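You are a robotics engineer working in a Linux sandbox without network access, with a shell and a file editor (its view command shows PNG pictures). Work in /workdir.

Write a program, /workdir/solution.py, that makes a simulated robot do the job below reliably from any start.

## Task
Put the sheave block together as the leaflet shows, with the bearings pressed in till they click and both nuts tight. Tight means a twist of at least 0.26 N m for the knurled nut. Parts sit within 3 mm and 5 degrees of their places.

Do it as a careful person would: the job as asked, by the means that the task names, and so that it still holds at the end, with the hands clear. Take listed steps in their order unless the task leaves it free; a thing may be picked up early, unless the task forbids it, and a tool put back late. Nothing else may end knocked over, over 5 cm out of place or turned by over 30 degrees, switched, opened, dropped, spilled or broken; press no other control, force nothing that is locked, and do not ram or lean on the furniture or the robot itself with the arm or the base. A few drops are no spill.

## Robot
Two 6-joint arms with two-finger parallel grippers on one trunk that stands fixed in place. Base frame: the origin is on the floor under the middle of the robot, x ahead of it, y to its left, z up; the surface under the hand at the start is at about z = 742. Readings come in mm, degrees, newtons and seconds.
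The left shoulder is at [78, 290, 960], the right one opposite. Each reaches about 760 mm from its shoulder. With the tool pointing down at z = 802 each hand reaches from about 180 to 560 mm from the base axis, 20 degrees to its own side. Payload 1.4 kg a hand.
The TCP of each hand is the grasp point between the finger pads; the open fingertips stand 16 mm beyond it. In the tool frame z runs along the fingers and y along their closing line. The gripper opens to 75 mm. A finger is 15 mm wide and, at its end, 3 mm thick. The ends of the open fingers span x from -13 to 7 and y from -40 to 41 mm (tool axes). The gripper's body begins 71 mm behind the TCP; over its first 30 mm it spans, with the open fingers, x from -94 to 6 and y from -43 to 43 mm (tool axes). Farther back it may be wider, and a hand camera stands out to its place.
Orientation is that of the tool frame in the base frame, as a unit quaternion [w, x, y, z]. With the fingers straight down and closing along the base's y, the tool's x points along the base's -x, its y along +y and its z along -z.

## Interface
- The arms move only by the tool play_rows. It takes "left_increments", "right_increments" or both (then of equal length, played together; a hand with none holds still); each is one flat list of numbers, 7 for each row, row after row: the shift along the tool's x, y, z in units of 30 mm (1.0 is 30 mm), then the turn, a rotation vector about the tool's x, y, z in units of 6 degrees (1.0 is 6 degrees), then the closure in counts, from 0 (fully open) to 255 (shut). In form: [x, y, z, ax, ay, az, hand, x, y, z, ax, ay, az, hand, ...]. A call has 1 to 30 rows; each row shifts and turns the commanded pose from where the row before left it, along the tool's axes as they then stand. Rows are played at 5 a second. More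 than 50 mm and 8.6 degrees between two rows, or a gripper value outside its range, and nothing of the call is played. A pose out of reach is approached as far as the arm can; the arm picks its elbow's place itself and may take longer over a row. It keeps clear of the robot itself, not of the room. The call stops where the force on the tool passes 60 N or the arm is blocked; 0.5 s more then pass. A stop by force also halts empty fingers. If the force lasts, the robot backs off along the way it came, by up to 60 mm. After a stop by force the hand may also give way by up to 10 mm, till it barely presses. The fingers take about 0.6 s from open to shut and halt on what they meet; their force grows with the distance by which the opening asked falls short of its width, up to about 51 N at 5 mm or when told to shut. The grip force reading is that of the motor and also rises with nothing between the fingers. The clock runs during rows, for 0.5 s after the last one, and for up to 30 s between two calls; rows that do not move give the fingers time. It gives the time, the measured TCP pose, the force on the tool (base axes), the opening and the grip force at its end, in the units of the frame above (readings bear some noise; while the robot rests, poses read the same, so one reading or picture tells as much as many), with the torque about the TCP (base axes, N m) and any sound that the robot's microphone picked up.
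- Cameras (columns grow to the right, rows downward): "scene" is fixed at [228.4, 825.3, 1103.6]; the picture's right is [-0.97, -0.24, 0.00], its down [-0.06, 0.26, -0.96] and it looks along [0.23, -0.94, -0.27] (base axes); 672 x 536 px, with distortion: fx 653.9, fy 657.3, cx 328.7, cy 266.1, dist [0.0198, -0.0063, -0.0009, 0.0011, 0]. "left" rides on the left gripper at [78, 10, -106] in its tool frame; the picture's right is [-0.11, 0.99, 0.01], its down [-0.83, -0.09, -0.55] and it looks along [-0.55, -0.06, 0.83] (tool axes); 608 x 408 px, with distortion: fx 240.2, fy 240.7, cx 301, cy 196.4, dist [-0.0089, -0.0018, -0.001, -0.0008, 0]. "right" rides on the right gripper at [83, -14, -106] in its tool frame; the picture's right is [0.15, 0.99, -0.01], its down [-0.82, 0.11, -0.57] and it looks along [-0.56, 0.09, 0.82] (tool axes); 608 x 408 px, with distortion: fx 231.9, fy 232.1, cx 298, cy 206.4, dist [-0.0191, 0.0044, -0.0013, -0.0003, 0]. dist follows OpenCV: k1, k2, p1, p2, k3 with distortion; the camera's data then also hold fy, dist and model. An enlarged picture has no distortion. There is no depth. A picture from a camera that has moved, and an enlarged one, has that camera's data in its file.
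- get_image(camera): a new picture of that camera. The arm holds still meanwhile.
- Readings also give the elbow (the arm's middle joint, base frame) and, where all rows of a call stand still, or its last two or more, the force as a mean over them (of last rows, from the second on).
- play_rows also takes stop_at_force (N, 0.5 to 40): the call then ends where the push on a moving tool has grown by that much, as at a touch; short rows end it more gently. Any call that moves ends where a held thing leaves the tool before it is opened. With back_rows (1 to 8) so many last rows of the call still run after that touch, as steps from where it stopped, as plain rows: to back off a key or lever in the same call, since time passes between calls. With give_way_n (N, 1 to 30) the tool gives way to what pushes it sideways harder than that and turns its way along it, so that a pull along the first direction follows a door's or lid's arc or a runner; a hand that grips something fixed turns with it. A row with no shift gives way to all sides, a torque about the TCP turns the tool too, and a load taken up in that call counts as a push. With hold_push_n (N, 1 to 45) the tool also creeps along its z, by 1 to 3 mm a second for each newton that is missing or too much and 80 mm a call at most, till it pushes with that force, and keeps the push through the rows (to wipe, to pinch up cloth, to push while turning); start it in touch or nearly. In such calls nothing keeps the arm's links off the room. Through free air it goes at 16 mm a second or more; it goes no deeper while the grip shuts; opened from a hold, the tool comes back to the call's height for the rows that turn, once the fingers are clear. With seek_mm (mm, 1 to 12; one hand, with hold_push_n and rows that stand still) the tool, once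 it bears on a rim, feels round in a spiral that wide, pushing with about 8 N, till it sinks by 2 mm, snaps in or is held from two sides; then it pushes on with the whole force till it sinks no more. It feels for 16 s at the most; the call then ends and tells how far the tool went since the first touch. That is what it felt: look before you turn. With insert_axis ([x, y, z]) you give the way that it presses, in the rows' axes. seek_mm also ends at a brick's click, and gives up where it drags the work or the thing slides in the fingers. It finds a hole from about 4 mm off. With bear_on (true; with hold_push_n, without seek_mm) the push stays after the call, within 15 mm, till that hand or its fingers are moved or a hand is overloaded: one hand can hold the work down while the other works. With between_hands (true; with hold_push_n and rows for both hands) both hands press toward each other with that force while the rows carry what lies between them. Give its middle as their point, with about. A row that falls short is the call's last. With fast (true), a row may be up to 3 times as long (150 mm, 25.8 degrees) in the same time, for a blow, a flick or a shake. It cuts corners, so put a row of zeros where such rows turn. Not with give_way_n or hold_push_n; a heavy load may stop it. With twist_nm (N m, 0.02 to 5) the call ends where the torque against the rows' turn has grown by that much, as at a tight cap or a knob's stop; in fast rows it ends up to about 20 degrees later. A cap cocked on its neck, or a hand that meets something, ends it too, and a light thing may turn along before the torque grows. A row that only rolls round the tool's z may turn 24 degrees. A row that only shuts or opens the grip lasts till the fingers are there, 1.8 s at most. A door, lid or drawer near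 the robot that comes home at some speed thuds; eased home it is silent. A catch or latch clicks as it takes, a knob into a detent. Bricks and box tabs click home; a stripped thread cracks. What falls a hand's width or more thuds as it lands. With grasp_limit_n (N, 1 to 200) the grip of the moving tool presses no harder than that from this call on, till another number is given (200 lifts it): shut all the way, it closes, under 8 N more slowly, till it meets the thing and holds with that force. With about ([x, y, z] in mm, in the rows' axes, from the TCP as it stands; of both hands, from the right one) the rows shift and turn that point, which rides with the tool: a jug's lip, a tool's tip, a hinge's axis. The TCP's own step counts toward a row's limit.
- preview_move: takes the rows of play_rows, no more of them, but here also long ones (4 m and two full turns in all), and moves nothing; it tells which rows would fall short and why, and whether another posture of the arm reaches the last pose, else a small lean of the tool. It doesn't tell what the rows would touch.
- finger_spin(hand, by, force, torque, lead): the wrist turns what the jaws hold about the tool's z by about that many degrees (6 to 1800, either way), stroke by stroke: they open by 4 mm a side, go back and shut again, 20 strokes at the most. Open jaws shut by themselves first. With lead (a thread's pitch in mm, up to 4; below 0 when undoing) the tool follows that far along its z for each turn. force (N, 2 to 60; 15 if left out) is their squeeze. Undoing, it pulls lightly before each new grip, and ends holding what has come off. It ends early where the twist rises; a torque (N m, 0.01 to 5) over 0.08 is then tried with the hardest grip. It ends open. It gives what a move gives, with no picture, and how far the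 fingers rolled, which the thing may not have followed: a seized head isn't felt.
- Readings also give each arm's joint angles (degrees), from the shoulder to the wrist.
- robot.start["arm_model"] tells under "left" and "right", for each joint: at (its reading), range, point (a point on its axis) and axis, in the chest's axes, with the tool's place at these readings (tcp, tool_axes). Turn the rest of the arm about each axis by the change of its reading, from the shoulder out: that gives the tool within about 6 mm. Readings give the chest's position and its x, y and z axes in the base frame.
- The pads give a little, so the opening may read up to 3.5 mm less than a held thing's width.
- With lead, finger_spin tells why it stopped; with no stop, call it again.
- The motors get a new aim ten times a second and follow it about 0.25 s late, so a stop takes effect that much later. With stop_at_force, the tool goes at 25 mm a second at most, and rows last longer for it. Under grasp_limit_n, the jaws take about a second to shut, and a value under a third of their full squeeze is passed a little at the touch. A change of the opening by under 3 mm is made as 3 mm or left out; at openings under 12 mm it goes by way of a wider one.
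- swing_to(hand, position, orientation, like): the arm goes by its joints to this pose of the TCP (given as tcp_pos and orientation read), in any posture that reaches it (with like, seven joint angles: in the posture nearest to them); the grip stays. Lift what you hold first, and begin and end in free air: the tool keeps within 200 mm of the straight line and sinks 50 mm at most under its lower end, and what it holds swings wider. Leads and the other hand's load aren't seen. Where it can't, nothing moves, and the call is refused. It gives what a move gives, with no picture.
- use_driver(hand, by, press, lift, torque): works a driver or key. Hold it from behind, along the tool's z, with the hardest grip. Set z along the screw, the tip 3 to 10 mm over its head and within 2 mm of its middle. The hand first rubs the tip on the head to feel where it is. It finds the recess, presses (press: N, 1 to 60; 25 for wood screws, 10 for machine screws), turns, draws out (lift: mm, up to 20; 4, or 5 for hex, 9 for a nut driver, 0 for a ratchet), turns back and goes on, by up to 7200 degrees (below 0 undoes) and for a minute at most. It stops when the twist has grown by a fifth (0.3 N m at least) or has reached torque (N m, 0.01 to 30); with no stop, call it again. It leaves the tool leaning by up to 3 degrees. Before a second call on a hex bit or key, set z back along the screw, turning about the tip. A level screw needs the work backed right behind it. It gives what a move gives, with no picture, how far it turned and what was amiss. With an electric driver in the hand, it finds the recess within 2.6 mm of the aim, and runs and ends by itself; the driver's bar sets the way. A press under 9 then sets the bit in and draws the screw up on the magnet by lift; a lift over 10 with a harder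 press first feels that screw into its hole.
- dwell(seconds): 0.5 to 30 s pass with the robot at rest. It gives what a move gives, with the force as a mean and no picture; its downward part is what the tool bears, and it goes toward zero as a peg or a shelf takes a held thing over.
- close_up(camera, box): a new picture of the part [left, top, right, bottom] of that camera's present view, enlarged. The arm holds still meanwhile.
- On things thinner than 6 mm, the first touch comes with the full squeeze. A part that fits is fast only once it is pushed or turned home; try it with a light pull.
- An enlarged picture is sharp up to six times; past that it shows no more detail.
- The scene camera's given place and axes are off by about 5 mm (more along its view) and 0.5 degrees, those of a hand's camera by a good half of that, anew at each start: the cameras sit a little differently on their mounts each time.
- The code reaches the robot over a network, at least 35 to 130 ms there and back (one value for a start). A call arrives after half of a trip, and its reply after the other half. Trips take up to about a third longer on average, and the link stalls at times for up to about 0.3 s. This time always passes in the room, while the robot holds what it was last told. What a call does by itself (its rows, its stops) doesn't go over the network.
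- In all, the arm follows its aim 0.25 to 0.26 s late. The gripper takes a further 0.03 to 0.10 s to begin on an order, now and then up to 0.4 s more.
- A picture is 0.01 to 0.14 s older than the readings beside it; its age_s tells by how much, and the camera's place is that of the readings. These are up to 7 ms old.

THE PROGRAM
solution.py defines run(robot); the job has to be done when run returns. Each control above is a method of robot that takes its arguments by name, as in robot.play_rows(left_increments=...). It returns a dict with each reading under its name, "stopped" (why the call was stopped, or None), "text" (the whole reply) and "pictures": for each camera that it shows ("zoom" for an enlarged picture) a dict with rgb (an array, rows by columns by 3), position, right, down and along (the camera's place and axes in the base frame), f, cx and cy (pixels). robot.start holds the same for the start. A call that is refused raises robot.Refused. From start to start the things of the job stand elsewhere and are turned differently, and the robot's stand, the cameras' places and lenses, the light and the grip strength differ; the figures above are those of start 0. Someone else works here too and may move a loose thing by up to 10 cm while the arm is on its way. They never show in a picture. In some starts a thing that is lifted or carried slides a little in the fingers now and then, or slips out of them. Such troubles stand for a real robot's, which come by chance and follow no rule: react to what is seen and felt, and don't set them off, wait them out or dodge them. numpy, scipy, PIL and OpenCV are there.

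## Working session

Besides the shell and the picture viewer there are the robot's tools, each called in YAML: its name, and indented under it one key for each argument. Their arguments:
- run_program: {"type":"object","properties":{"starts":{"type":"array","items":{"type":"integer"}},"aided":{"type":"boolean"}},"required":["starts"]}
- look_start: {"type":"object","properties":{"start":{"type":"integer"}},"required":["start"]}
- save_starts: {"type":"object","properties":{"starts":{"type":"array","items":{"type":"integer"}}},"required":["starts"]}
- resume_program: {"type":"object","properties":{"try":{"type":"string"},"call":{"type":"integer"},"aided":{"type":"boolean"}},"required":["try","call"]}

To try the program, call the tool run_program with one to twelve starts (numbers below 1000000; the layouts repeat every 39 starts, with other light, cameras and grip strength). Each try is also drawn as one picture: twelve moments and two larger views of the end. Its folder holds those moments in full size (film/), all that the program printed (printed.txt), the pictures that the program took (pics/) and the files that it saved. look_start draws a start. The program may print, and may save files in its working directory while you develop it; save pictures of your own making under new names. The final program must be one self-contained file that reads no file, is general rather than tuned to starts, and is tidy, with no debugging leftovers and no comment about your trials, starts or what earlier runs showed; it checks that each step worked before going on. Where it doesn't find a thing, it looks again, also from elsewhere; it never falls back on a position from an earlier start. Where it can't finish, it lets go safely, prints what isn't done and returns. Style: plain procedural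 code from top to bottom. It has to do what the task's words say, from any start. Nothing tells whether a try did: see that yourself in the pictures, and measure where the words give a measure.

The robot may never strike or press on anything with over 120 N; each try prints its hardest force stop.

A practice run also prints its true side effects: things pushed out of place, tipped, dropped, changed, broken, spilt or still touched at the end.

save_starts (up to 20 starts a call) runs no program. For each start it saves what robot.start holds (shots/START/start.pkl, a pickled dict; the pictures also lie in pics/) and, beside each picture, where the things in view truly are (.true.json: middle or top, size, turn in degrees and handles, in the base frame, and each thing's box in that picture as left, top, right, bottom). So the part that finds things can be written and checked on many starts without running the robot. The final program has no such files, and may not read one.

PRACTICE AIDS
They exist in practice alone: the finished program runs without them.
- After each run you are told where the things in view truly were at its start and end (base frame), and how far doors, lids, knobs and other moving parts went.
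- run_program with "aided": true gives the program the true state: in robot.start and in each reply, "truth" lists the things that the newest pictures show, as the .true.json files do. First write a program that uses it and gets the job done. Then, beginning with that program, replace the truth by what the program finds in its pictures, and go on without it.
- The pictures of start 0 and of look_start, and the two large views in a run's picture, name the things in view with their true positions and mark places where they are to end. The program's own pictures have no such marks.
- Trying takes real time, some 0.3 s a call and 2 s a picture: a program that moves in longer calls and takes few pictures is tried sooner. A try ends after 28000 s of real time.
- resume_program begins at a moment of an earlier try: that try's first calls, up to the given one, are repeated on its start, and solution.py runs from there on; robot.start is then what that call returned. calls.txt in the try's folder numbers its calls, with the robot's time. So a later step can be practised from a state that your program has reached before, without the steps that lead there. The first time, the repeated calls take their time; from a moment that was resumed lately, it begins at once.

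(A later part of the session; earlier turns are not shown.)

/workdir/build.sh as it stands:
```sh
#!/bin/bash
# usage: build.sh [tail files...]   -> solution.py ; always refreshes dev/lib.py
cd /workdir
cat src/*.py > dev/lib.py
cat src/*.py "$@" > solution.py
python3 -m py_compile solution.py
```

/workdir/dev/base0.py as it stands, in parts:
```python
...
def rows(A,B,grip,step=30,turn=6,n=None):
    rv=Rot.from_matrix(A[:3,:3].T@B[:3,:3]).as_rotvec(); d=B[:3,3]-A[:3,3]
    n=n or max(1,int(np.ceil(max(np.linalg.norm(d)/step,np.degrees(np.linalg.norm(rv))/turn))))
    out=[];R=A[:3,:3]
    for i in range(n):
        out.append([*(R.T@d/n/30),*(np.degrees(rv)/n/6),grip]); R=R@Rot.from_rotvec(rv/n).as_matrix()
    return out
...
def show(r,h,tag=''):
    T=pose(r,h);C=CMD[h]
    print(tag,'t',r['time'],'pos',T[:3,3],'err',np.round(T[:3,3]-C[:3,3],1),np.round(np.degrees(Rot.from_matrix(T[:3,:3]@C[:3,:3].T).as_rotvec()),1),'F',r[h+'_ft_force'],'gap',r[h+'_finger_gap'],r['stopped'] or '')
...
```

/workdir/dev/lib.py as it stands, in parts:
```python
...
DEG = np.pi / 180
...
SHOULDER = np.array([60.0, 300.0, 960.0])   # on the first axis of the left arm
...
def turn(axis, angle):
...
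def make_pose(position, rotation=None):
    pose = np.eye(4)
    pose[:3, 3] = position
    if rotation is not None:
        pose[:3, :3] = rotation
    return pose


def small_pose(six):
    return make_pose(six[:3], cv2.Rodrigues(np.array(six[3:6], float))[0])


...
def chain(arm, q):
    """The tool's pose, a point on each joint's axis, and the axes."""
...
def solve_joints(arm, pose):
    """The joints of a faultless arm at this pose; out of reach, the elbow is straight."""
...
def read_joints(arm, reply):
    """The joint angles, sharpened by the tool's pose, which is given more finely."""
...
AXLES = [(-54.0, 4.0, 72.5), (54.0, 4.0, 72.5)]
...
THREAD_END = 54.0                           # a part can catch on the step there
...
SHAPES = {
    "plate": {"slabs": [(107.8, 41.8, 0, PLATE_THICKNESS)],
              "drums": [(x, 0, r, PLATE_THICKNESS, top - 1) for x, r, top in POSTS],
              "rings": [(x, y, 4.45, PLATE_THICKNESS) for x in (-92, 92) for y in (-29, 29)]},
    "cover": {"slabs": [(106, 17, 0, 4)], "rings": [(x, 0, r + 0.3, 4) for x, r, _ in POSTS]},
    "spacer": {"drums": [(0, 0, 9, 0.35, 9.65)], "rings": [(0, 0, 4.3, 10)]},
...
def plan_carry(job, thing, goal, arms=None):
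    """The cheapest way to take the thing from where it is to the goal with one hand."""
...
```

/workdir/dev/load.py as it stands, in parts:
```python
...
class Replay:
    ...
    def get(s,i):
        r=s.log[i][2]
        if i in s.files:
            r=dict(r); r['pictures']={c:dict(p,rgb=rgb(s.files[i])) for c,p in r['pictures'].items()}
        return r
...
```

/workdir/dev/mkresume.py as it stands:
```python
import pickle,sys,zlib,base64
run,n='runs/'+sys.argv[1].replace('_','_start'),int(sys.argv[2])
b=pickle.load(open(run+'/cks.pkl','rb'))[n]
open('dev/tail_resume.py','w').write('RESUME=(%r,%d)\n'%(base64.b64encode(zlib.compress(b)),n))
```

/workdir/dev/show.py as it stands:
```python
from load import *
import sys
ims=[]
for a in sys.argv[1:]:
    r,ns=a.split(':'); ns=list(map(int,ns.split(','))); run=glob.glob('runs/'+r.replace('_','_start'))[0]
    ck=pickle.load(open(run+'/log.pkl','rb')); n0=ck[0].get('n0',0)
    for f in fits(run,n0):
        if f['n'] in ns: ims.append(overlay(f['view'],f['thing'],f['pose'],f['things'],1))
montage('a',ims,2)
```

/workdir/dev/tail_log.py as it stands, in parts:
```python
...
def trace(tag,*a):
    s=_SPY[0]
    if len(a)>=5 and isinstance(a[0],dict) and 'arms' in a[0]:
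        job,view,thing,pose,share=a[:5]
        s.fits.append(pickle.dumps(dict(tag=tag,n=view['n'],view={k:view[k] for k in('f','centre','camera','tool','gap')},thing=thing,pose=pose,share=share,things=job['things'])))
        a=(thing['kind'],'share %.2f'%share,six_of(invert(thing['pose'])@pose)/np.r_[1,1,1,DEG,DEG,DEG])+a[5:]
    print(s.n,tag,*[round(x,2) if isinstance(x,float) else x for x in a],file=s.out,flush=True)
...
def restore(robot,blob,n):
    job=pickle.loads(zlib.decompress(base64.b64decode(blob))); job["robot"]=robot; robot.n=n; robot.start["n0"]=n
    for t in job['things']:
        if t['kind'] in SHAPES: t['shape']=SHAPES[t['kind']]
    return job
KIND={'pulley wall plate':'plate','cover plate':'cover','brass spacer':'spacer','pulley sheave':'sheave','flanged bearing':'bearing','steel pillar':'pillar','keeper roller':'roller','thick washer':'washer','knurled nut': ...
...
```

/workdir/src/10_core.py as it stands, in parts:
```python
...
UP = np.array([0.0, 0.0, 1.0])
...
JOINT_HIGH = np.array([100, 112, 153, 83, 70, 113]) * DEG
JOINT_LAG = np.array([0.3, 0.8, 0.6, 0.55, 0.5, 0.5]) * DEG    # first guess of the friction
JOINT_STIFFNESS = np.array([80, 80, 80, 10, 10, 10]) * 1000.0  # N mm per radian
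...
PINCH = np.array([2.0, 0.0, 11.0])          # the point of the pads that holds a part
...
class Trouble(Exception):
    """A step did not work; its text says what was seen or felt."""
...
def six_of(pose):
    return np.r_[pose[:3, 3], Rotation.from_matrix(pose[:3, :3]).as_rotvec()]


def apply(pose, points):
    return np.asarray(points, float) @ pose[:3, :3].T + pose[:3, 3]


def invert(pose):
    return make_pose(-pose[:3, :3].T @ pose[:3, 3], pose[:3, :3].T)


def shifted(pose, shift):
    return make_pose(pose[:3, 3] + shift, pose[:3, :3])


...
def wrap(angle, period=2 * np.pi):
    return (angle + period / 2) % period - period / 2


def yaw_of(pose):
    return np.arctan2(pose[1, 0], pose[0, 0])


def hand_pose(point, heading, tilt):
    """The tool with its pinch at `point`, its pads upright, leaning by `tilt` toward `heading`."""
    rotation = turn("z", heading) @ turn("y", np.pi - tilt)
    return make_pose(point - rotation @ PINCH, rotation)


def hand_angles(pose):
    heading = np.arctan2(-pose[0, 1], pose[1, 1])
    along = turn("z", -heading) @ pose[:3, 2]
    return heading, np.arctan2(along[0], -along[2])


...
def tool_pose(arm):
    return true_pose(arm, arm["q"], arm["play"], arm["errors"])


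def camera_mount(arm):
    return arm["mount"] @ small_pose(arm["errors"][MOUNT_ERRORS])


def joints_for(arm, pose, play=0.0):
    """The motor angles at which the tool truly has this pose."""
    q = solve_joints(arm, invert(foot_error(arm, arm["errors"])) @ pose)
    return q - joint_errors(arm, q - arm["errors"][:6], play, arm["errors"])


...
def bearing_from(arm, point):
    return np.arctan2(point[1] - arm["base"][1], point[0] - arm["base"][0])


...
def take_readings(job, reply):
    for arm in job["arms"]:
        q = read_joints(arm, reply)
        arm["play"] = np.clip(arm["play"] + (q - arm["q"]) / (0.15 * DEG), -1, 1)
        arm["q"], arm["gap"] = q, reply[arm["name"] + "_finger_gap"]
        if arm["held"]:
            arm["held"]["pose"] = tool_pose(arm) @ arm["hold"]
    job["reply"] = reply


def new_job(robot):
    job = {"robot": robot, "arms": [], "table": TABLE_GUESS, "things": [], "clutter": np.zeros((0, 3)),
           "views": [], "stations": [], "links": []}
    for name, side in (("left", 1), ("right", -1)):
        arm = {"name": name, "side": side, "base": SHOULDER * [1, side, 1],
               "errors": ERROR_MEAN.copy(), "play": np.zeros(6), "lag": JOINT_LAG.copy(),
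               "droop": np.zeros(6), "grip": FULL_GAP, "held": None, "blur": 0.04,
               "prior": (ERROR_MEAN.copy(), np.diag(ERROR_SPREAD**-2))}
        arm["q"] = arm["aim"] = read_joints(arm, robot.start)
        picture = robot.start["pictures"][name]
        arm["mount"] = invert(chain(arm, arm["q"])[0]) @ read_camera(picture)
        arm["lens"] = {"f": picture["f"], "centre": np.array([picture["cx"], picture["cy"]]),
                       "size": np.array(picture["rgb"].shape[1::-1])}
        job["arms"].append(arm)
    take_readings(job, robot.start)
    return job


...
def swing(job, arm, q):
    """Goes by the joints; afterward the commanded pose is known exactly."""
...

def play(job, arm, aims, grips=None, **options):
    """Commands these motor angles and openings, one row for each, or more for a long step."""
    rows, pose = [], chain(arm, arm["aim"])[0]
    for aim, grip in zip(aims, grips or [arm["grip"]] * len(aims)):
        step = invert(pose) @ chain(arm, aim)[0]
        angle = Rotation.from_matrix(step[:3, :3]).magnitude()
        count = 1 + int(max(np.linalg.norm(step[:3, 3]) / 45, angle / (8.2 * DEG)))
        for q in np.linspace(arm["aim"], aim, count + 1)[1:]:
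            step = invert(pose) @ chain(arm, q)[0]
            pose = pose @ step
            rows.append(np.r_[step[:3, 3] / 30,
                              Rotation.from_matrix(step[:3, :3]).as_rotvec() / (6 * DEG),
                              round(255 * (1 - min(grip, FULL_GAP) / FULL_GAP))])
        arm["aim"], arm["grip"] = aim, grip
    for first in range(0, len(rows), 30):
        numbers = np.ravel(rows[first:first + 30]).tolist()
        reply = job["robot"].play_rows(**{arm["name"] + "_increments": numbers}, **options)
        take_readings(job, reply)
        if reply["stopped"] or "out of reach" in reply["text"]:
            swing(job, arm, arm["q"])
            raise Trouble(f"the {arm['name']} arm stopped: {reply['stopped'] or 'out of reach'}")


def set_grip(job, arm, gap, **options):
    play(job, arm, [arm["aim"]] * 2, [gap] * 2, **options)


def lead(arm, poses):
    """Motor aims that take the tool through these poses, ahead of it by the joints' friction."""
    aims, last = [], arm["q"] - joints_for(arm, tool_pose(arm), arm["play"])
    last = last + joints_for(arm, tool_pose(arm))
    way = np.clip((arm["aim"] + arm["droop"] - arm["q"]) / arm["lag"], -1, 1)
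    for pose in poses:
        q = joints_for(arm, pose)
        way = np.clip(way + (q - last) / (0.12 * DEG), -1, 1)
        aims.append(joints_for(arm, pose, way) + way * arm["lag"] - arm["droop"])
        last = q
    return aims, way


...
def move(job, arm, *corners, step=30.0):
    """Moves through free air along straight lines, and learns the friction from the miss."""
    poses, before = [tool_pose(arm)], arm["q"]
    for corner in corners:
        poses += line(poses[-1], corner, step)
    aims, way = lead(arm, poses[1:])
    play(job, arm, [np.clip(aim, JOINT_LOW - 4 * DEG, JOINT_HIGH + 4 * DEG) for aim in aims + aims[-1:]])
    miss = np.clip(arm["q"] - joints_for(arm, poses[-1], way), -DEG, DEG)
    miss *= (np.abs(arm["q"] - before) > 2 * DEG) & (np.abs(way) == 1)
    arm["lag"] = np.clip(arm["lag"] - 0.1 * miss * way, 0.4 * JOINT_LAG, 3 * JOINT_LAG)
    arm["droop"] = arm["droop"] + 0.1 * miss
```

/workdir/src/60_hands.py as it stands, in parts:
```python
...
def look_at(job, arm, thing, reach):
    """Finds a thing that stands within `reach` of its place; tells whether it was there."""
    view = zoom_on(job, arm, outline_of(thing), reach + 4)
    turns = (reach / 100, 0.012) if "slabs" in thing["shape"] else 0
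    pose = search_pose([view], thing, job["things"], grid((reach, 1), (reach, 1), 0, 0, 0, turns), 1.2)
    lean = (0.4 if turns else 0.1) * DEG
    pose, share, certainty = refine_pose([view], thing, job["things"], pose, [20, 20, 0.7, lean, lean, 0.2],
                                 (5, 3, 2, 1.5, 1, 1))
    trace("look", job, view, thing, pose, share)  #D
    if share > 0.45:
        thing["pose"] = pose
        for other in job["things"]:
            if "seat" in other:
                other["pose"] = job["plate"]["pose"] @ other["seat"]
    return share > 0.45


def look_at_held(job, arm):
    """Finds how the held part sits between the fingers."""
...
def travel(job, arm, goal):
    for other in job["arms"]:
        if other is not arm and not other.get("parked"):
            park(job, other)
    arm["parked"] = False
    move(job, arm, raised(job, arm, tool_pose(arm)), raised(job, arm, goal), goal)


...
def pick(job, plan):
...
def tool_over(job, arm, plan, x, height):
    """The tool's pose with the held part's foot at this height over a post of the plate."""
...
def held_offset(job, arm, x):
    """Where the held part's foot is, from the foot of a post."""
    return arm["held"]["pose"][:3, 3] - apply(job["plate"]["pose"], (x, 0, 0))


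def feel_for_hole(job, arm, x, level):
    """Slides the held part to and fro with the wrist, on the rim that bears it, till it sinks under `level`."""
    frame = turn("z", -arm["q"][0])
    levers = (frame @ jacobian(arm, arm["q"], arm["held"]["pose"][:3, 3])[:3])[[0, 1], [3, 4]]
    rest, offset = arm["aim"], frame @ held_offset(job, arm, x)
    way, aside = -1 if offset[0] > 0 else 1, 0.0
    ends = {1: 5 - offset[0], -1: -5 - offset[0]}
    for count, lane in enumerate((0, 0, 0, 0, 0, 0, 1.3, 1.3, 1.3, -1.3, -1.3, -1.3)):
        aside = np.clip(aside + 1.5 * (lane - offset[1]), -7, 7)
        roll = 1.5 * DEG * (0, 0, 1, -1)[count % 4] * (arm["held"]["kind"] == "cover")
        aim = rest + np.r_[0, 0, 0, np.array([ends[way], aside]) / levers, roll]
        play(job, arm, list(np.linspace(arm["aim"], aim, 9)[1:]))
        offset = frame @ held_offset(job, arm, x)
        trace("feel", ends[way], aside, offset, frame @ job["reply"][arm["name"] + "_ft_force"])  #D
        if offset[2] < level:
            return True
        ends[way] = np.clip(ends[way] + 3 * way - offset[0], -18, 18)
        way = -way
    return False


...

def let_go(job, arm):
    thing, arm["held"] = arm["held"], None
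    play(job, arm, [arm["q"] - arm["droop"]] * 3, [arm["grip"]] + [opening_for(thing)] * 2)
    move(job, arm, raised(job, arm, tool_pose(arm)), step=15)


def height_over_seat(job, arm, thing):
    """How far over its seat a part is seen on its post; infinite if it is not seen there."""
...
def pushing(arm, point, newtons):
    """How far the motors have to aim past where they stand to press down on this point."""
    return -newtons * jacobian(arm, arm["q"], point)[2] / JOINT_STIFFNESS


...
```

```bash
cd /workdir && cat > dev/t32.py <<'E'
from load import *
def go(runs,name,a):
    pose=None; out=[]; n0=0
    for run,upto in runs:
        st,log=pickle.load(open(run+'/log.pkl','rb'))
        arm=dict(name=name,side=1 if name=='left' else -1); arm['base']=SHOULDER*[1,arm['side'],1]
        for i,(n,kw,r,dt) in enumerate(log[:upto]):
            if n=='swing_to' and kw['hand']==name:
                w,x,y,z=kw['orientation']; pose=make_pose(kw['position'],Rotation.from_quat([x,y,z,w]).as_matrix())
            elif n=='play_rows' and name+'_increments' in kw:
                for row in np.reshape(kw[name+'_increments'],(-1,7)): pose=pose@small_pose(np.r_[0,0,0,row[3:6]*6*DEG*a])@small_pose(np.r_[row[:3]*30,row[3:6]*6*DEG*(1-a)])
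                q=read_joints(arm,r); T=chain(arm,q)[0]; F=turn('z',-q[0])
                out.append(np.r_[n0+i+1,len(kw[name+'_increments'])//7,F@(T[:3,3]-pose[:3,3]),F@Rotation.from_matrix(T[:3,:3]@pose[:3,:3].T).as_rotvec()/DEG,(q-solve_joints(arm,pose))/DEG,np.linalg.norm(np.reshape(kw[name+'_increments'],(-1,7))[:,:3],axis=1).sum()*30])
        n0+=upto
    return np.array(out)
if __name__=='__main__':
  for a in (0,.5,1):
    o=go([('runs/015_start0',362),('runs/016_start0',999)],'left',a)
    print(a); 
    for k in range(5): print('  ',o[-55+11*k+1:][:10,2:].mean(0))
  o=go([('runs/015_start0',999)],'left',0)
  print(o[o[:,-1]>150][10:])
E
python3 dev/t32.py
```

```text
0
   [ 2.78 -0.51 15.23 -0.02 -0.79 -0.22 -0.06 -1.21 -1.49  1.91 -0.06 -0.15 65.73]
   [ 0.57 -4.54 15.01 -0.22 -0.86 -0.71 -0.49 -1.77 -0.48  1.39 -0.27 -0.16 88.59]
   [-1.42 -3.66 14.73 -0.32 -0.9  -0.72 -0.35 -2.24  0.38  0.96 -0.4  -0.28 87.92]
   [-3.74 -3.07 14.21 -0.28 -0.76 -0.86 -0.29 -2.59  1.08  0.75 -0.41 -0.49 87.72]
   [  0.8   -0.45  14.49  -0.21  -1.97  -0.57   0.02  -2.7    1.32  -0.58  -0.35  -0.51 141.36]
0.5
   [154.23 124.21  -8.62  -0.02  -0.79  -0.22  22.43  26.27 -37.66   9.72  -5.31 -22.05  65.73]
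   [161.92 121.17 -11.79  -0.22  -0.86  -0.71  22.77  27.94 -38.6    8.75  -5.74 -22.8   88.59]
   [174.53 120.47 -15.95  -0.32  -0.9   -0.72  23.79  30.59 -40.47   7.82  -6.09 -23.78  87.92]
   [185.15 120.35 -19.99  -0.28  -0.76  -0.86  24.76  33.03 -42.13   7.07  -6.23 -24.9   87.72]
   [203.21 121.02 -30.66  -0.21  -1.97  -0.57  26.02  36.52 -43.07   3.26  -6.34 -25.86 141.36]
1
   [306.03 250.67 -31.9   -0.02  -0.79  -0.22  59.24  34.1  -40.99  -0.26 -12.02 -58.66  65.73]
   [323.59 248.67 -38.01  -0.22  -0.86  -0.71  62.74  35.92 -40.94  -3.31 -12.75 -62.68  88.59]
   [350.8  246.5  -46.12  -0.32  -0.9   -0.72  68.18  38.7  -41.48  -6.86 -13.45 -68.2   87.92]
   [374.33 245.73 -53.72  -0.28  -0.76  -0.86  73.42  40.63 -41.37  -9.95 -13.69 -73.74  87.72]
   [405.93 244.54 -75.39  -0.21  -1.97  -0.57  79.27  43.21 -38.53 -17.74 -13.91 -79.45 141.36]
[[237.    23.    -0.14  -2.28  -1.94  -0.23   0.46  -1.    -0.32   0.26   0.17   0.03  -0.45  -0.56 616.36]
 [298.    18.    -1.83   5.73   1.68  -0.     0.24   0.94   0.94  -0.35   0.04   0.55  -0.     0.   413.65]
 [306.    10.     1.28   4.66   7.31   0.13  -0.65   0.72   0.52  -0.8   -0.24   0.38   0.18   0.17 174.96]
 [318.    23.    -1.62  -1.13  -0.84  -0.4    0.76  -0.75   0.06   0.29  -0.17   0.62  -0.65  -0.62 610.8 ]
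 [340.    16.    -3.82   3.74   1.49   0.09   0.21   0.79   0.63  -0.76   0.55   0.41   0.13   0.13 365.76]
 [348.    13.     1.1    3.74   7.18   0.12  -0.3    0.6    0.38  -0.1   -1.42   1.21   0.17   0.18 291.76]
 [363.     9.     1.96  -1.35  -3.89  -0.06   0.79  -0.19  -0.16   1.38  -1.33   0.74  -0.06  -0.01 153.5 ]
 [429.    23.    -2.67  -5.27  -3.85  -0.36   0.4   -0.6   -0.97  -0.43   1.17  -0.32  -0.2    0.48 585.07]
 [454.    26.    -2.16   4.99   0.07   0.6   -0.39   0.81   0.4   -0.94   1.64  -1.15   0.67   0.31 608.97]
 [463.     9.     1.15   0.33  14.22   0.07  -0.29  -0.2    0.01  -0.56  -2.17   2.48   0.04  -0.22 166.09]
 [488.    15.     0.83  -2.82  -6.88  -0.31   0.51  -0.56  -0.24   1.12  -0.31  -0.31  -0.38  -0.23 248.31]
 [496.    11.     2.54   3.45   6.03  -0.25  -1.21  -0.1    0.5   -1.05   0.55  -0.77  -0.36  -0.54 207.36]
 [513.    13.    -0.12  -2.66  -1.07   0.16   0.26   0.34  -0.46   0.26  -0.21   0.22   0.5    0.64 257.17]
 [522.    16.     3.55   2.    11.23  -0.15  -1.53  -0.01   0.27  -1.33   0.26  -0.5   -0.24  -0.21 381.4 ]]
```

```bash
cd /workdir
python3 - <<'E'
p='src/60_hands.py'; s=open(p).read()
s=s.replace('''        for other in job["things"]:
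            if "seat" in other:
                other["pose"] = job["plate"]["pose"] @ other["seat"]
''','')
a=s.index('def feel_for_hole'); b=s.index('def let_go')
s=s[:a]+'''def peck(job, arm, tool, rise, depth):
    """Comes straight down through this pose, with every joint already on its way when it gets there."""
    poses = [shifted(tool, height * UP) for height in np.linspace(rise, -depth, 1 + round((rise + depth) / 2.5))]
    way = np.where(joints_for(arm, poses[-1]) - joints_for(arm, poses[0]) > -0.1 * DEG, 1.0, -1.0)
    aims = [joints_for(arm, pose, way) + way * arm["lag"] - arm["droop"] for pose in poses]
    play(job, arm, [aims[0] - way * (2 * arm["lag"] + 0.5 * DEG)] * 3 + aims[:1] + aims)


def miss_on_post(job, arm, x, top):
    """How far the held part, which rests on a post, is seen to stand off it: a shift and a turn."""
    look_at(job, arm, job["plate"], 4)
    look_at_held(job, arm)
    pose, miss = arm["held"]["pose"], held_offset(job, arm, x) - top * UP
    ray = pose[:3, 3] - (tool_pose(arm) @ camera_mount(arm))[:3, 3]
    yaw = wrap(yaw_of(pose) - yaw_of(job["plate"]["pose"]), np.pi) * (arm["held"]["kind"] == "cover")
    return (miss - ray * np.clip(miss[2], -1, 1) / ray[2]) * (1, 1, 0), yaw


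def thread_on(job, plan, x, top, floor):
    """Brings the held part over its post and lowers it to just over `floor`."""
    arm = plan["arm"]
    frame = turn("z", -bearing_from(arm, job["plate"]["pose"][:3, 3]))  #D
    travel(job, arm, tool_over(job, arm, plan, x, top + 10))
    steady(job, arm)
    look_at(job, arm, job["plate"], 5)
    look_at_held(job, arm)
    goal = tool_over(job, arm, plan, x, top) @ arm["hold"]
    for count in range(14):
        peck(job, arm, goal @ invert(arm["hold"]), 8, 10)
        trace("peck", frame @ held_offset(job, arm, x) - top * UP, frame @ job["reply"][arm["name"] + "_ft_force"])  #D
        if held_offset(job, arm, x)[2] < top - 5:
            break
        miss, yaw = miss_on_post(job, arm, x, top)
        trace("miss", frame @ miss, yaw / DEG, frame @ held_offset(job, arm, x) - top * UP)  #D
        wish = turn("z", 2.4 * count) @ (0.12 * count, 0, 0)
        goal = make_pose(goal[:3, 3] + 0.8 * (wish - miss), turn("z", -0.8 * yaw) @ goal[:3, :3])
    else:
        raise Trouble(f"the {arm['held']['kind']} does not go onto its post")
    bias = np.clip(held_offset(job, arm, x), -1.5, 1.5) * (0.6, 0.6, 0)
    for level in [THREAD_END - 10] * (floor < THREAD_END - 10 < top - 20) + [floor]:
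        move(job, arm, shifted(tool_over(job, arm, plan, x, level), bias), step=6)
        trace("lower", level, frame @ held_offset(job, arm, x), frame @ job["reply"][arm["name"] + "_ft_force"])  #D
        if held_offset(job, arm, x)[2] > level + 5:
            break


def build_in(job, thing, x, height):
    """Makes a part that is home a piece of the wall plate's shape."""
    shape = dict(job["plate"]["shape"])
    for key, solids in thing["shape"].items():
        shift = {"slabs": (0, 0, height, height), "rings": (x, 0, 0, height)}.get(key, (x, 0, 0, height, height))
        shape[key] = shape.get(key, []) + [tuple(np.add(solid, shift)) for solid in solids]
    job["plate"]["shape"] = shape
    job["things"] = [other for other in job["things"] if other is not thing]


'''+s[b:]
open(p,'w').write(s)
p='src/10_core.py'; s=open(p).read()
s=s.replace('''def play(job''','''def steady(job, arm):
    """Sets the commanded pose anew, as it strays a little with every call of rows."""
    swing(job, arm, arm["aim"])


def play(job''')
s=s.replace('''        count = 1 + int(max(np.linalg.norm(step[:3, 3]) / 45, angle / (8.2 * DEG)))
''','''        count = max(np.linalg.norm(step[:3, 3]) / 45, angle / (8.2 * DEG))
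        count = 1 + int(count / 3 if options.get("fast") else count)
''')
open(p,'w').write(s)
p='dev/tail_log.py'; s=open(p).read()
s=s.replace("        if t['kind'] in SHAPES: t['shape']=SHAPES[t['kind']]\n","""        if t['kind'] in SHAPES and t['kind']!='plate': t['shape']=SHAPES[t['kind']]
    for t in list(job['things']):
        if 'seat' in t: build_in(job,t,t['seat'][0,3],{24:25,40:41}.get(t['seat'][2,3],t['seat'][2,3]))
""")
open(p,'w').write(s)
p='dev/load.py'; s=open(p).read()
s=s.replace("            if t['kind'] in SHAPES: t['shape']","            if t['kind'] in SHAPES and t['kind']!='plate': t['shape']")
open(p,'w').write(s)
E
cat > dev/tail_x4.py <<'E'
def main(robot,job):
    x,_,top=AXLES[0]
    goal=job['plate']['pose']@make_pose((x,0,58))
    plan=min((plan_carry(job,t,goal) for t in job['things'] if t['kind']=='nut'),key=lambda p:p['cost'])
    arm=plan['arm']; steady(job,arm); pick(job,plan)
    trace('plan',arm['name'],plan['cost'],np.array([plan['tilt'],plan['take'],plan['put']])/DEG)
    b=bearing_from(arm,goal[:3,3]); frame=turn('z',-b); plan['put']=b+80*DEG
    travel(job,arm,tool_over(job,arm,plan,x,top+10)); steady(job,arm)
    look_at(job,arm,job['plate'],5); look_at_held(job,arm)
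    def truth():
        return [(t['centre'],t['yaw'],t['tilt']) for t in robot.log[-1][2].get('truth') or [] if 'nut' in t['name'] and t['centre'][2]>790]
    def st(tag): trace(tag,frame@held_offset(job,arm,x)-top*UP,frame@job['reply'][arm['name']+'_ft_force'],job['reply'][arm['name']+'_moment'],arm['gap'])
    goal = tool_over(job, arm, plan, x, top) @ arm["hold"]; P=job['plate']['pose']
    for count in range(6):
        peck(job,arm,goal@invert(arm['hold']),8,10); st('peck')
        miss,yaw=miss_on_post(job,arm,x,top); trace('miss',frame@miss,frame@held_offset(job,arm,x)-top*UP,truth()); job['plate']['pose']=P
        if np.linalg.norm(miss)<.7 and count>1: break
        goal=shifted(goal,-.8*miss)
    level=top
    for k in range(8):
        for part in (np.arange(72,-1,-8),np.arange(-8,-81,-8)):
            poses=[tool_over(job,arm,dict(plan,put=b+h*DEG),x,level-6) for h in part]
            play(job,arm,lead(arm,poses)[0]); st('turn')
        look_at(job,arm,job['plate'],5); look_at_held(job,arm); trace('seen',frame@held_offset(job,arm,x)-top*UP,truth())
        level=held_offset(job,arm,x)[2]; job['plate']['pose']=P
        poses=[tool_over(job,arm,dict(plan,put=b+h*DEG),x,level) for h in [-80,-80,-80,-70,-50,-30,-10,10,30,50,70,78,80]]
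        play(job,arm,lead(arm,poses)[0],[0]+[44]*12,fast=True); st('back')
        set_grip(job,arm,0,grasp_limit_n=15)
E
python3 dev/mkresume.py 015_0 530; ./build.sh dev/tail_log.py dev/tail_resume.py dev/tail_x4.py
```

```text
(no output)
```

resume_program:
  try: "015_start0"
  call: 530
  aided: true

```text
start 0: the program ran to its end; ended at 927 s after 66 calls; force stops 0; side effects: tp cover is still touched; tp nut0 is still touched; picture: runs/017_start0/film.png
truly, at the start (base frame, mm): pulley wall plate middle [467.0, -6.0, 778.0], turned -85.0 degrees; cover plate middle [352.0, -48.0, 756.0], turned -97.0 degrees; steel pillar middle [366.0, 241.0, 765.0], turned -61.0 degrees; brass spacer middle [543.0, 3.0, 747.0], turned 37.0 degrees; brass spacer middle [378.0, 120.0, 747.0], turned -159.0 degrees; pulley sheave middle [282.0, -273.0, 751.0], turned 160.0 degrees; keeper roller middle [299.0, 81.0, 764.0], turned -18.0 degrees; thick washer middle [515.0, 295.0, 759.0], turned -133.0 degrees; brass spacer middle [405.0, -195.0, 747.0], turned 60.0 degrees; brass spacer middle [389.0, 190.0, 747.0], turned -15.0 degrees; pulley sheave middle [499.0, -243.0, 751.0], turned 178.0 degrees; keeper roller middle [441.0, 140.0, 764.0], turned 18.0 degrees; thick washer middle [500.0, 233.0, 759.0], turned -120.0 degrees; flanged bearing middle [370.0, -381.0, 750.0], turned 72.0 degrees; knurled nut middle [516.0, -169.0, 749.0], turned 35.0 degrees; flanged bearing middle [449.0, -333.0, 750.0], turned 56.0 degrees
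truly, at the end (base frame, mm): pulley wall plate middle [466.0, -6.0, 778.0], turned -84.0 degrees; cover plate middle [466.0, -6.0, 795.0], turned -84.0 degrees; steel pillar middle [466.0, -6.0, 771.0], turned -87.0 degrees; brass spacer middle [471.0, -60.0, 788.0], turned 51.0 degrees; pulley sheave middle [471.0, -59.0, 767.0], turned 170.0 degrees; brass spacer middle [461.0, 48.0, 788.0], turned -28.0 degrees; pulley sheave middle [461.0, 48.0, 767.0], turned -118.0 degrees; keeper roller middle [457.0, 87.0, 770.0], turned 13.0 degrees; thick washer middle [461.0, 48.0, 799.0], turned -115.0 degrees; flanged bearing middle [471.0, -59.0, 775.0], turned 105.0 degrees; knurled nut middle [460.0, 48.0, 812.0], turned 65.0 degrees; flanged bearing middle [461.0, 48.0, 775.0], turned 103.0 degrees; knurled nut middle [276.0, -36.0, 749.0], turned 1.0 degrees; cover rest middle [351.0, -53.0, 748.0], turned -101.0 degrees; peg board middle [530.0, 254.0, 752.0], turned -111.0 degrees; leaflet middle [712.0, 123.0, 875.0], turned -96.0 degrees
Traceback (most recent call last):
  File "solution.py", line 1083, in run
    try: main(robot,restore(robot,*RESUME) if RESUME else None)
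         ~~~~^^^^^^^^^^^^^^^^^^^^^^^^^^^^^^^^^^^^^^^^^^^^^^^^^^
  File "solution.py", line 1109, in main
    play(job,arm,lead(arm,poses)[0]); st('turn')
    ~~~~^^^^^^^^^^^^^^^^^^^^^^^^^^^^
  File "solution.py", line 291, in play
    raise Trouble(f"the {arm['name']} arm stopped: {reply['stopped'] or 'out of reach'}")
<run_path>.Trouble: the right arm stopped: stopped in row 5 (right hand): the held thing left the tool; the commanded pose is now the measured one
```

```bash
cd /workdir && cut -c1-150 runs/017*/dev.txt | grep -v 'look plate'
```

```text
534 look nut share 0.65 [-0.22  1.15 -1.22 -0.01 -0.   -0.  ]
536 look nut share 0.75 [ 0.37  0.02 -0.02  0.02 -0.05  0.  ]
537 at grip [ 3.08 -0.12  1.13]
538 at grip [3.6  0.2  1.61]
539 at grip [ 3.39 -0.05  1.57]
540 shut 29.0 22.7
542 held nut share 0.93 [0.58 0.22 0.32 0.04 0.68 0.  ]
542 plan right 2.03 [20.   15.64 40.65]
546 held nut share 0.89 [ 0.12  0.01  0.08 -0.18  0.67  0.  ]
547 peck [ 1.73  2.67 -1.38] [-3.95 -0.3   2.7 ] [-0.08, -0.05, 0.01] 29.0
549 held nut share 0.90 [-0.22 -0.1   0.23 -0.11  0.39  0.  ]
549 miss [-0.96  1.73  0.  ] [-0.87  2.95 -1.2 ] [([461.0, 49.0, 821.0], 142.0, 1)]
550 peck [ 2.36  2.84 -5.72] [3.59 0.34 0.7 ] [-0.33, 0.48, 0.06] 29.0
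552 held nut share 0.91 [-0.1   0.02  0.07  0.07  0.29 -0.  ]
552 miss [-0.81  0.09  0.  ] [-0.73  1.33 -6.73] [([462.0, 48.0, 815.0], 142.0, 0)]
553 peck [ 5.01  2.83 -0.43] [4.46 0.13 2.7 ] [-0.11, 0.01, -0.01] 29.0
555 held nut share 0.91 [-0.02  0.04  0.13  0.15  0.11  0.  ]
555 miss [1.84 1.04 0.  ] [ 1.9   1.73 -0.55] [([463.0, 50.0, 822.0], 141.0, 1)]
556 peck [-0.93  1.55 -0.4 ] [ 5.47 -1.    4.7 ] [-0.13, 0.0, 0.0] 29.0
558 held nut share 0.92 [-0.02  0.01  0.01  0.12  0.04  0.  ]
558 miss [-3.47 -0.49  0.  ] [-3.41  0.44 -0.74] [([460.0, 45.0, 821.0], 141.0, 0)]
559 peck [ 5.68  0.97 -0.07] [ 5.08 -0.54  2.6 ] [-0.12, 0.03, -0.04] 28.8
561 held nut share 0.90 [-0.03  0.06  0.18  0.22  0.06 -0.  ]
561 miss [ 2.39 -1.06  0.  ] [ 2.43 -0.61 -0.35] [([465.0, 48.0, 822.0], 142.0, 1)]
562 peck [ 2.14  2.12 -2.83] [ 8.59 -1.05  0.8 ] [-0.08, 0.03, 0.02] 28.8
564 held nut share 0.91 [ 0.02 -0.    0.    0.1   0.03  0.  ]
564 miss [-0.33 -0.44  0.  ] [-0.23  0.83 -2.98] [([462.0, 47.0, 818.0], 141.0, 0)]
565 turn [ 2.62  0.02 -6.72] [ 3.72 -1.35  1.4 ] [-0.13, 0.26, 0.09] 28.8
566 turn [ 1.42 -1.27 -7.26] [-6.57 -1.21 -2.  ] [-0.54, 0.34, 0.12] 29.0
568 held nut share 0.75 [ 1.13  0.4  -0.48  0.18 -0.48 -0.  ]
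568 seen [ 0.89 -2.86 -9.15] [([461.0, 48.0, 815.0], -18.0, 0)]
569 back [-0.88  3.69 -8.95] [-7.93 -0.18 -1.6 ] [0.06, -0.03, -0.06] 43.9
571 turn [ 5.02  0.5  -9.28] [ 6.21 -0.59 -0.4 ] [-0.16, 0.04, 0.09] 31.3
572 turn [  2.64  -3.52 -10.72] [-11.53  -2.23   1.6 ] [0.0, 0.03, 0.09] 31.3
574 held nut share 0.78 [-1.77 -0.25  1.58 -0.07  0.8   0.  ]
574 seen [  0.98  -3.   -10.15] [([461.0, 48.0, 814.0], -178.0, 0)]
575 back [ -0.03   1.75 -10.06] [-8.06  1.51 -0.2 ] [0.0, -0.03, -0.06] 44.3
577 turn [  4.27   0.23 -10.99] [ 8.24 -1.15  1.8 ] [-0.18, 0.12, 0.14] 29.5
578 turn [  1.79  -3.13 -12.13] [-9.37 -1.71  0.2 ] [0.02, -0.07, 0.09] 29.5
580 held nut share 0.66 [ 0.5   0.15  1.64 -0.06  0.24  0.  ]
580 seen [  1.15  -4.43 -11.33] [([461.0, 48.0, 814.0], 23.0, 0)]
581 back [  1.02   0.97 -12.54] [-7.83  2.24 -0.3 ] [-0.01, -0.05, -0.08] 44.6
583 turn [  3.34   0.98 -14.13] [7.86 0.1  2.5 ] [-0.09, 0.13, 0.09] 31.0
584 turn [  1.85  -1.74 -15.27] [-12.25  -3.06  -0.4 ] [0.04, -0.03, 0.08] 31.0
586 held nut share 0.28 [-1.28 -0.49 -0.21  0.01 -1.01  0.  ]
586 seen [  0.38  -1.75 -16.49] [([461.0, 48.0, 813.0], -138.0, 0)]
587 back [  0.97   2.92 -17.34] [-3.47  0.87 -0.9 ] [-0.01, -0.06, -0.02] 43.9
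589 turn [  4.22  -0.07 -16.1 ] [ 6.13 -0.38  1.  ] [-0.07, 0.11, 0.21] 30.2
590 turn [  1.45  -3.02 -17.3 ] [-8.64 -2.08  1.4 ] [0.01, 0.0, 0.25] 30.2
592 held nut share 0.29 [-1.01 -0.05 -0.   -0.01 -0.77  0.  ]
592 seen [  0.26  -3.12 -17.83] [([461.0, 48.0, 812.0], 64.0, 0)]
593 back [  1.5    2.29 -18.78] [-10.57   1.04   0.  ] [0.01, -0.06, -0.07] 44.3
595 TEXT [('stopped', 'stopped in row 5 (right hand): the held thing left the tool; the commanded pose is now the measured one'), ('stopped in row 5 (
596 EXC Traceback (most recent call last):
  File "solution.py", line 1083, in run
    try: main(robot,restore(robot,*RESUME) if RESUME else None)
         ~~~~^^^^^^^^^^^^^^^^^^^^^^^^^^^^^^^^^^^^^^^^^^^^^^^^^^
  File "solution.py", line 1109, in main
    play(job,arm,lead(arm,poses)[0]); st('turn')
    ~~~~^^^^^^^^^^^^^^^^^^^^^^^^^^^^
  File "solution.py", line 291, in play
    raise Trouble(f"the {arm['name']} arm stopped: {reply['stopped'] or 'out of reach'}")
<run_path>.Trouble: the right arm stopped: stopped in row 5 (right hand): the held thing left the tool; the commanded pose is now the measured one
```

```bash
cd /workdir
cat > dev/tail_x5.py <<'E'
def main(robot,job):
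    x,_,top=AXLES[0]
    goal=job['plate']['pose']@make_pose((x,0,58))
    plan=min((plan_carry(job,t,goal) for t in job['things'] if t['kind']=='nut'),key=lambda p:p['cost'])
    arm=plan['arm']; steady(job,arm); pick(job,plan)
    b=bearing_from(arm,goal[:3,3]); frame=turn('z',-b)
    for h in (0,80):
        plan['put']=b+h*DEG
        travel(job,arm,tool_over(job,arm,plan,x,top+10)); steady(job,arm)
        look_at(job,arm,job['plate'],5); look_at_held(job,arm)
        tool=shifted(tool_over(job,arm,plan,x,top),frame.T@(0,5,0))
        q=lambda h,w=0.: joints_for(arm,shifted(tool,h*UP),w)
        way=np.where(q(-10)-q(8)>-.1*DEG,1.,-1.)
        aim=lambda h: q(h,way)+way*arm['lag']-arm['droop']
        back=lambda h: aim(h)-way*(2*arm['lag']+.5*DEG)
        trace('POSE',q(0)/DEG,(q(-10)-q(8))/DEG,arm['lag']/DEG,arm['droop']/DEG)
        for mode in 'ABCD':
            out=[]
            for k in range(9):
                if mode=='A': swing(job,arm,back(8)); play(job,arm,[aim(8)]+[aim(z) for z in np.linspace(8,-10,8)])
                if mode=='B': swing(job,arm,back(8)); swing(job,arm,aim(8)); swing(job,arm,aim(-10))
                if mode=='C': swing(job,arm,back(8)); play(job,arm,[aim(z) for z in (8,8,2,-4,-10)])
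                if mode=='D': swing(job,arm,back(14)); play(job,arm,[aim(z) for z in (14,9,4,0,-5,-10)])
                out.append(frame@held_offset(job,arm,x)-top*UP-(0,5,0))
            out=np.array(out); trace(mode,out.mean(0),out.std(0),out[:,0])
E
./build.sh dev/tail_log.py dev/tail_resume.py dev/tail_x5.py
```

```text
(no output)
```

resume_program:
  try: "015_start0"
  call: 530
  aided: true

```text
start 0: the program ran to its end; ended at 1045 s after 182 calls; force stops 0; side effects: tp nut0 is still touched; picture: runs/018_start0/film.png
truly, at the start (base frame, mm): pulley wall plate middle [467.0, -6.0, 778.0], turned -85.0 degrees; cover plate middle [352.0, -48.0, 756.0], turned -97.0 degrees; steel pillar middle [366.0, 241.0, 765.0], turned -61.0 degrees; brass spacer middle [543.0, 3.0, 747.0], turned 37.0 degrees; brass spacer middle [378.0, 120.0, 747.0], turned -159.0 degrees; pulley sheave middle [282.0, -273.0, 751.0], turned 160.0 degrees; keeper roller middle [299.0, 81.0, 764.0], turned -18.0 degrees; thick washer middle [515.0, 295.0, 759.0], turned -133.0 degrees; brass spacer middle [405.0, -195.0, 747.0], turned 60.0 degrees; brass spacer middle [389.0, 190.0, 747.0], turned -15.0 degrees; pulley sheave middle [499.0, -243.0, 751.0], turned 178.0 degrees; keeper roller middle [441.0, 140.0, 764.0], turned 18.0 degrees; thick washer middle [500.0, 233.0, 759.0], turned -120.0 degrees; flanged bearing middle [370.0, -381.0, 750.0], turned 72.0 degrees; knurled nut middle [516.0, -169.0, 749.0], turned 35.0 degrees; flanged bearing middle [449.0, -333.0, 750.0], turned 56.0 degrees
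truly, at the end (base frame, mm): pulley wall plate middle [466.0, -6.0, 778.0], turned -84.0 degrees; cover plate middle [466.0, -7.0, 795.0], turned -84.0 degrees; steel pillar middle [466.0, -7.0, 771.0], turned -87.0 degrees; pulley sheave middle [471.0, -60.0, 767.0], turned 170.0 degrees; keeper roller middle [476.0, -100.0, 770.0], turned -49.0 degrees; thick washer middle [471.0, -60.0, 799.0], turned -142.0 degrees; brass spacer middle [461.0, 47.0, 788.0], turned -28.0 degrees; pulley sheave middle [461.0, 48.0, 767.0], turned -118.0 degrees; keeper roller middle [456.0, 87.0, 770.0], turned 13.0 degrees; thick washer middle [461.0, 48.0, 799.0], turned -115.0 degrees; flanged bearing middle [471.0, -60.0, 775.0], turned 105.0 degrees; knurled nut middle [461.0, 49.0, 822.0], turned 142.0 degrees; flanged bearing middle [461.0, 48.0, 775.0], turned 103.0 degrees; knurled nut middle [276.0, -36.0, 749.0], turned 1.0 degrees; cover rest middle [351.0, -53.0, 748.0], turned -101.0 degrees; peg board middle [530.0, 254.0, 752.0], turned -111.0 degrees
```

```bash
cd /workdir && d=$(ls -d runs/* | tail -1); echo $d; cut -c1-200 $d/dev.txt | grep -v -E 'look |held '
```

```text
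runs/018_start0
537 at grip [2.43 0.22 1.11]
538 at grip [ 2.51 -0.19  1.65]
539 at grip [2.31 0.08 1.62]
540 shut 29.0 22.3
546 POSE [40.71 54.59 57.33 46.41  2.54 -0.29] [ 0.01  0.8   2.64 -3.44 -0.   -0.01] [0.14 0.59 0.34 0.45 0.37 0.43] [-0.09 -0.21  0.51  0.02 -0.02  0.13]
564 A [ 2.97  0.74 -1.93] [0.54 0.37 0.22] [3.   2.29 2.01 3.56 3.19 3.44 3.51 2.48 3.28]
591 B [ 5.07  0.46 -2.23] [0.75 0.39 0.27] [5.98 4.2  4.5  5.99 4.13 5.86 4.27 5.28 5.42]
609 C [ 4.1   0.75 -2.69] [0.96 0.47 0.19] [5.23 3.63 4.77 4.56 4.73 2.94 3.18 5.25 2.59]
627 D [ 3.97  0.83 -2.68] [0.89 0.21 0.16] [2.14 4.15 5.17 4.97 3.41 3.88 3.71 3.53 4.82]
631 POSE [38.19 76.58 14.07 86.19 24.57 81.75] [ 0.01 -1.71  7.46 -5.76 -0.   -0.01] [0.14 0.69 0.34 0.35 0.37 0.43] [-0.09 -0.31  0.51 -0.08 -0.02  0.13]
649 A [3.63 0.48 0.56] [2.15 0.35 1.31] [ 3.32  4.19  1.38 -1.28  5.93  3.84  5.16  5.42  4.69]
676 B [4.21 0.51 1.23] [2.76 0.24 2.59] [ 4.49  4.62  9.61  2.68  6.29  4.13 -0.29  0.9   5.43]
694 C [4.11 0.09 1.53] [2.54 0.44 2.75] [-0.5   2.18  5.01  2.34  2.95  6.66  8.21  3.9   6.23]
712 D [ 4.23  0.37 -0.17] [0.91 0.62 3.29] [2.8  5.21 4.38 4.63 2.89 4.87 5.3  3.35 4.62]
```

```bash
cd /workdir && grep -B1 -A1 snap runs/015_start1/dev.txt | cut -c1-100; python3 - <<'E'
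p='src/10_core.py'; s=open(p).read()
s=s.replace('''"droop": np.zeros(6), ''','').replace(''' + arm["droop"] - arm["q"]''',''' - arm["q"]''').replace(''' - arm["droop"])''',')').replace('''    arm["droop"] = arm["droop"] + 0.1 * miss\n''','')
s=s.replace("JOINT_LAG = np.array([0.3, 0.8, 0.6, 0.55, 0.5, 0.5]) * DEG ","JOINT_LAG = np.array([0.3, 0.6, 0.55, 0.45, 0.4, 0.4]) * DEG")
open(p,'w').write(s)
p='src/60_hands.py'; s=open(p).read()
s=s.replace(''' - arm["droop"]''','')
s=s.replace('''    play(job, arm, [aims[0] - way * (2 * arm["lag"] + 0.5 * DEG)] * 3 + aims[:1] + aims)''','''    swing(job, arm, aims[0] - way * (2 * arm["lag"] + 0.5 * DEG))
    play(job, arm, aims[:1] + aims)''')
open(p,'w').write(s)
E
grep -n droop src/*; cat > dev/tail_x6.py <<'E'
def main(robot,job):
    for a in job['arms']: a['lag']=JOINT_LAG.copy(); steady(job,a)
    x,_,top=AXLES[1]
    goal=job['plate']['pose']@make_pose((x,0,58))
    plan=min((plan_carry(job,t,goal) for t in job['things'] if t['kind']=='nut'),key=lambda p:p['cost'])
    arm,nut=plan['arm'],plan['thing']; pick(job,plan)
    trace('plan',arm['name'],plan['cost'],np.array([plan['tilt'],plan['take'],plan['put']])/DEG)
    b=bearing_from(arm,goal[:3,3]); frame=turn('z',-b)
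    thread_on(job,plan,x,top,64)
    def truth(): return [(t['centre'],t['yaw']) for t in robot.log[-1][2].get('truth') or [] if 'nut' in t['name'] and t['centre'][2]>790 or 'wall' in t['name']]
    def st(tag): trace(tag,frame@held_offset(job,arm,x),frame@job['reply'][arm['name']+'_ft_force'],job['reply'][arm['name']+'_moment'],arm['gap'],(hand_angles(tool_pose(arm))[0]-b)/DEG,(arm['aim']-arm['q'])[5]/DEG)
    height=66.5; h=plan['put']-b
    def at(h,z): return hand_pose(apply(job['plate']['pose'],(x,0,z+9)),b+h,14*DEG)
    def regrip(h0,h1,force):
        nonlocal height
        arm['held']=None
        play(job,arm,[arm['q']]*2,[0,52])
        play(job,arm,lead(arm,[at(a,height) for a in list(np.linspace(h0,h1-.05,10))+[h1,h1]])[0],fast=True); steady(job,arm)
        nut['seat']=make_pose((x,0,height)); d=height_over_seat(job,arm,nut); height+=d if abs(d)<3 else 0
        trace('height',height,truth())
        set_grip(job,arm,0,grasp_limit_n=force)
        arm['held']=nut; nut['pose']=make_pose(apply(job['plate']['pose'],(x,0,height)),turn('z',hand_angles(tool_pose(arm))[0])); arm['hold']=invert(tool_pose(arm))@nut['pose']
    stuck=0
    for k in range(22):
        regrip(h,90*DEG,6)
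        for part in (np.arange(82,-1,-8),np.arange(-6,-90,-8)):
            play(job,arm,lead(arm,[tool_over(job,arm,dict(plan,put=b+a*DEG),x,height-(4 if k<2 else 1)) for a in part])[0]); st('turn')
        h=part[-1]*DEG
        stuck+=height<58.6
        if stuck>1: break
    regrip(h,20*DEG,200)
    push=pushing(arm,nut['pose'][:3,3],15)
    play(job,arm,[arm['aim']+push*s for s in (.25,.5,.75,1)])
    try:
        for a in np.arange(19,-6,-1.5):
            play(job,arm,[joints_for(arm,tool_over(job,arm,dict(plan,put=b+a*DEG),x,height))+push]); st('tight')
    except Trouble as e: trace(str(e))
    let_go(job,arm); nut['seat']=make_pose((x,0,58)); trace('end',height_over_seat(job,arm,nut),truth())
    for r,t,own in ((590,30,1),(550,22,1),(590,30,0)):
        b=22*DEG; frame=turn('z',-b); P=np.r_[arm['base'][:2]+r*np.array([np.cos(b),np.sin(b)]),job['table']]; corner=np.array([6,0,16])
        tool=hand_pose(P,b,t*DEG)@make_pose(PINCH-corner); arm['grip']=14
        travel(job,arm,shifted(tool,20*UP)); steady(job,arm); move(job,arm,shifted(tool,-2*UP),step=5); rest=arm['aim']
        def pr():
            d=six_of(invert(chain(arm,arm['q'])[0])@chain(arm,arm['aim'])[0])
            trace('press',r,frame@(apply(tool_pose(arm),corner)-P),frame@job['reply'][arm['name']+'_ft_force'],(arm['aim']-arm['q'])[1:4]/DEG,np.linalg.norm(d[:3]),np.linalg.norm(d[3:])/DEG,job['reply']['time'])
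        try:
            for k in range(12 if own else 0):
                step=pushing(arm,P,2.0); play(job,arm,[arm['aim']+k*step for k in (1,2)]); pr()
                if job['reply'][arm['name']+'_ft_force'][2]>48: break
            for k in range(0 if own else 3):
                take_readings(job,robot.play_rows(**{arm['name']+'_increments':[0,0,0,0,0,0,207]*15},hold_push_n=40,bear_on=True,insert_axis=(-tool_pose(arm)[2,:3]).tolist())); pr()
        except Trouble as e: trace(str(e))
        swing(job,arm,joints_for(arm,shifted(tool,30*UP)))
E
./build.sh dev/tail_log.py dev/tail_resume.py dev/tail_x6.py
```

```text
225   [-3.51 -0.01  4.04] [ 1.62  0.31 28.3 ] [ 0.05  9.13  5.02  2.01 -0.12  0.13]
226 TEXT [('heard', 'snap')]
226   [-4.61 -0.28  1.77] [ 0.08 -0.4  32.  ] [ 0.06 10.76  5.82  2.45 -0.14  0.14]
--
273   [-0.83 -1.53  0.44] [ 2.5  -0.52 33.7 ] [ 0.23 12.2   6.06  3.97 -0.3  -0.02]
274 TEXT [('heard', 'snap')]
274   [-1.59 -1.89 -1.21] [ 3.94  0.05 38.2 ] [ 0.24 14.09  7.1   4.33 -0.22  0.03]
```

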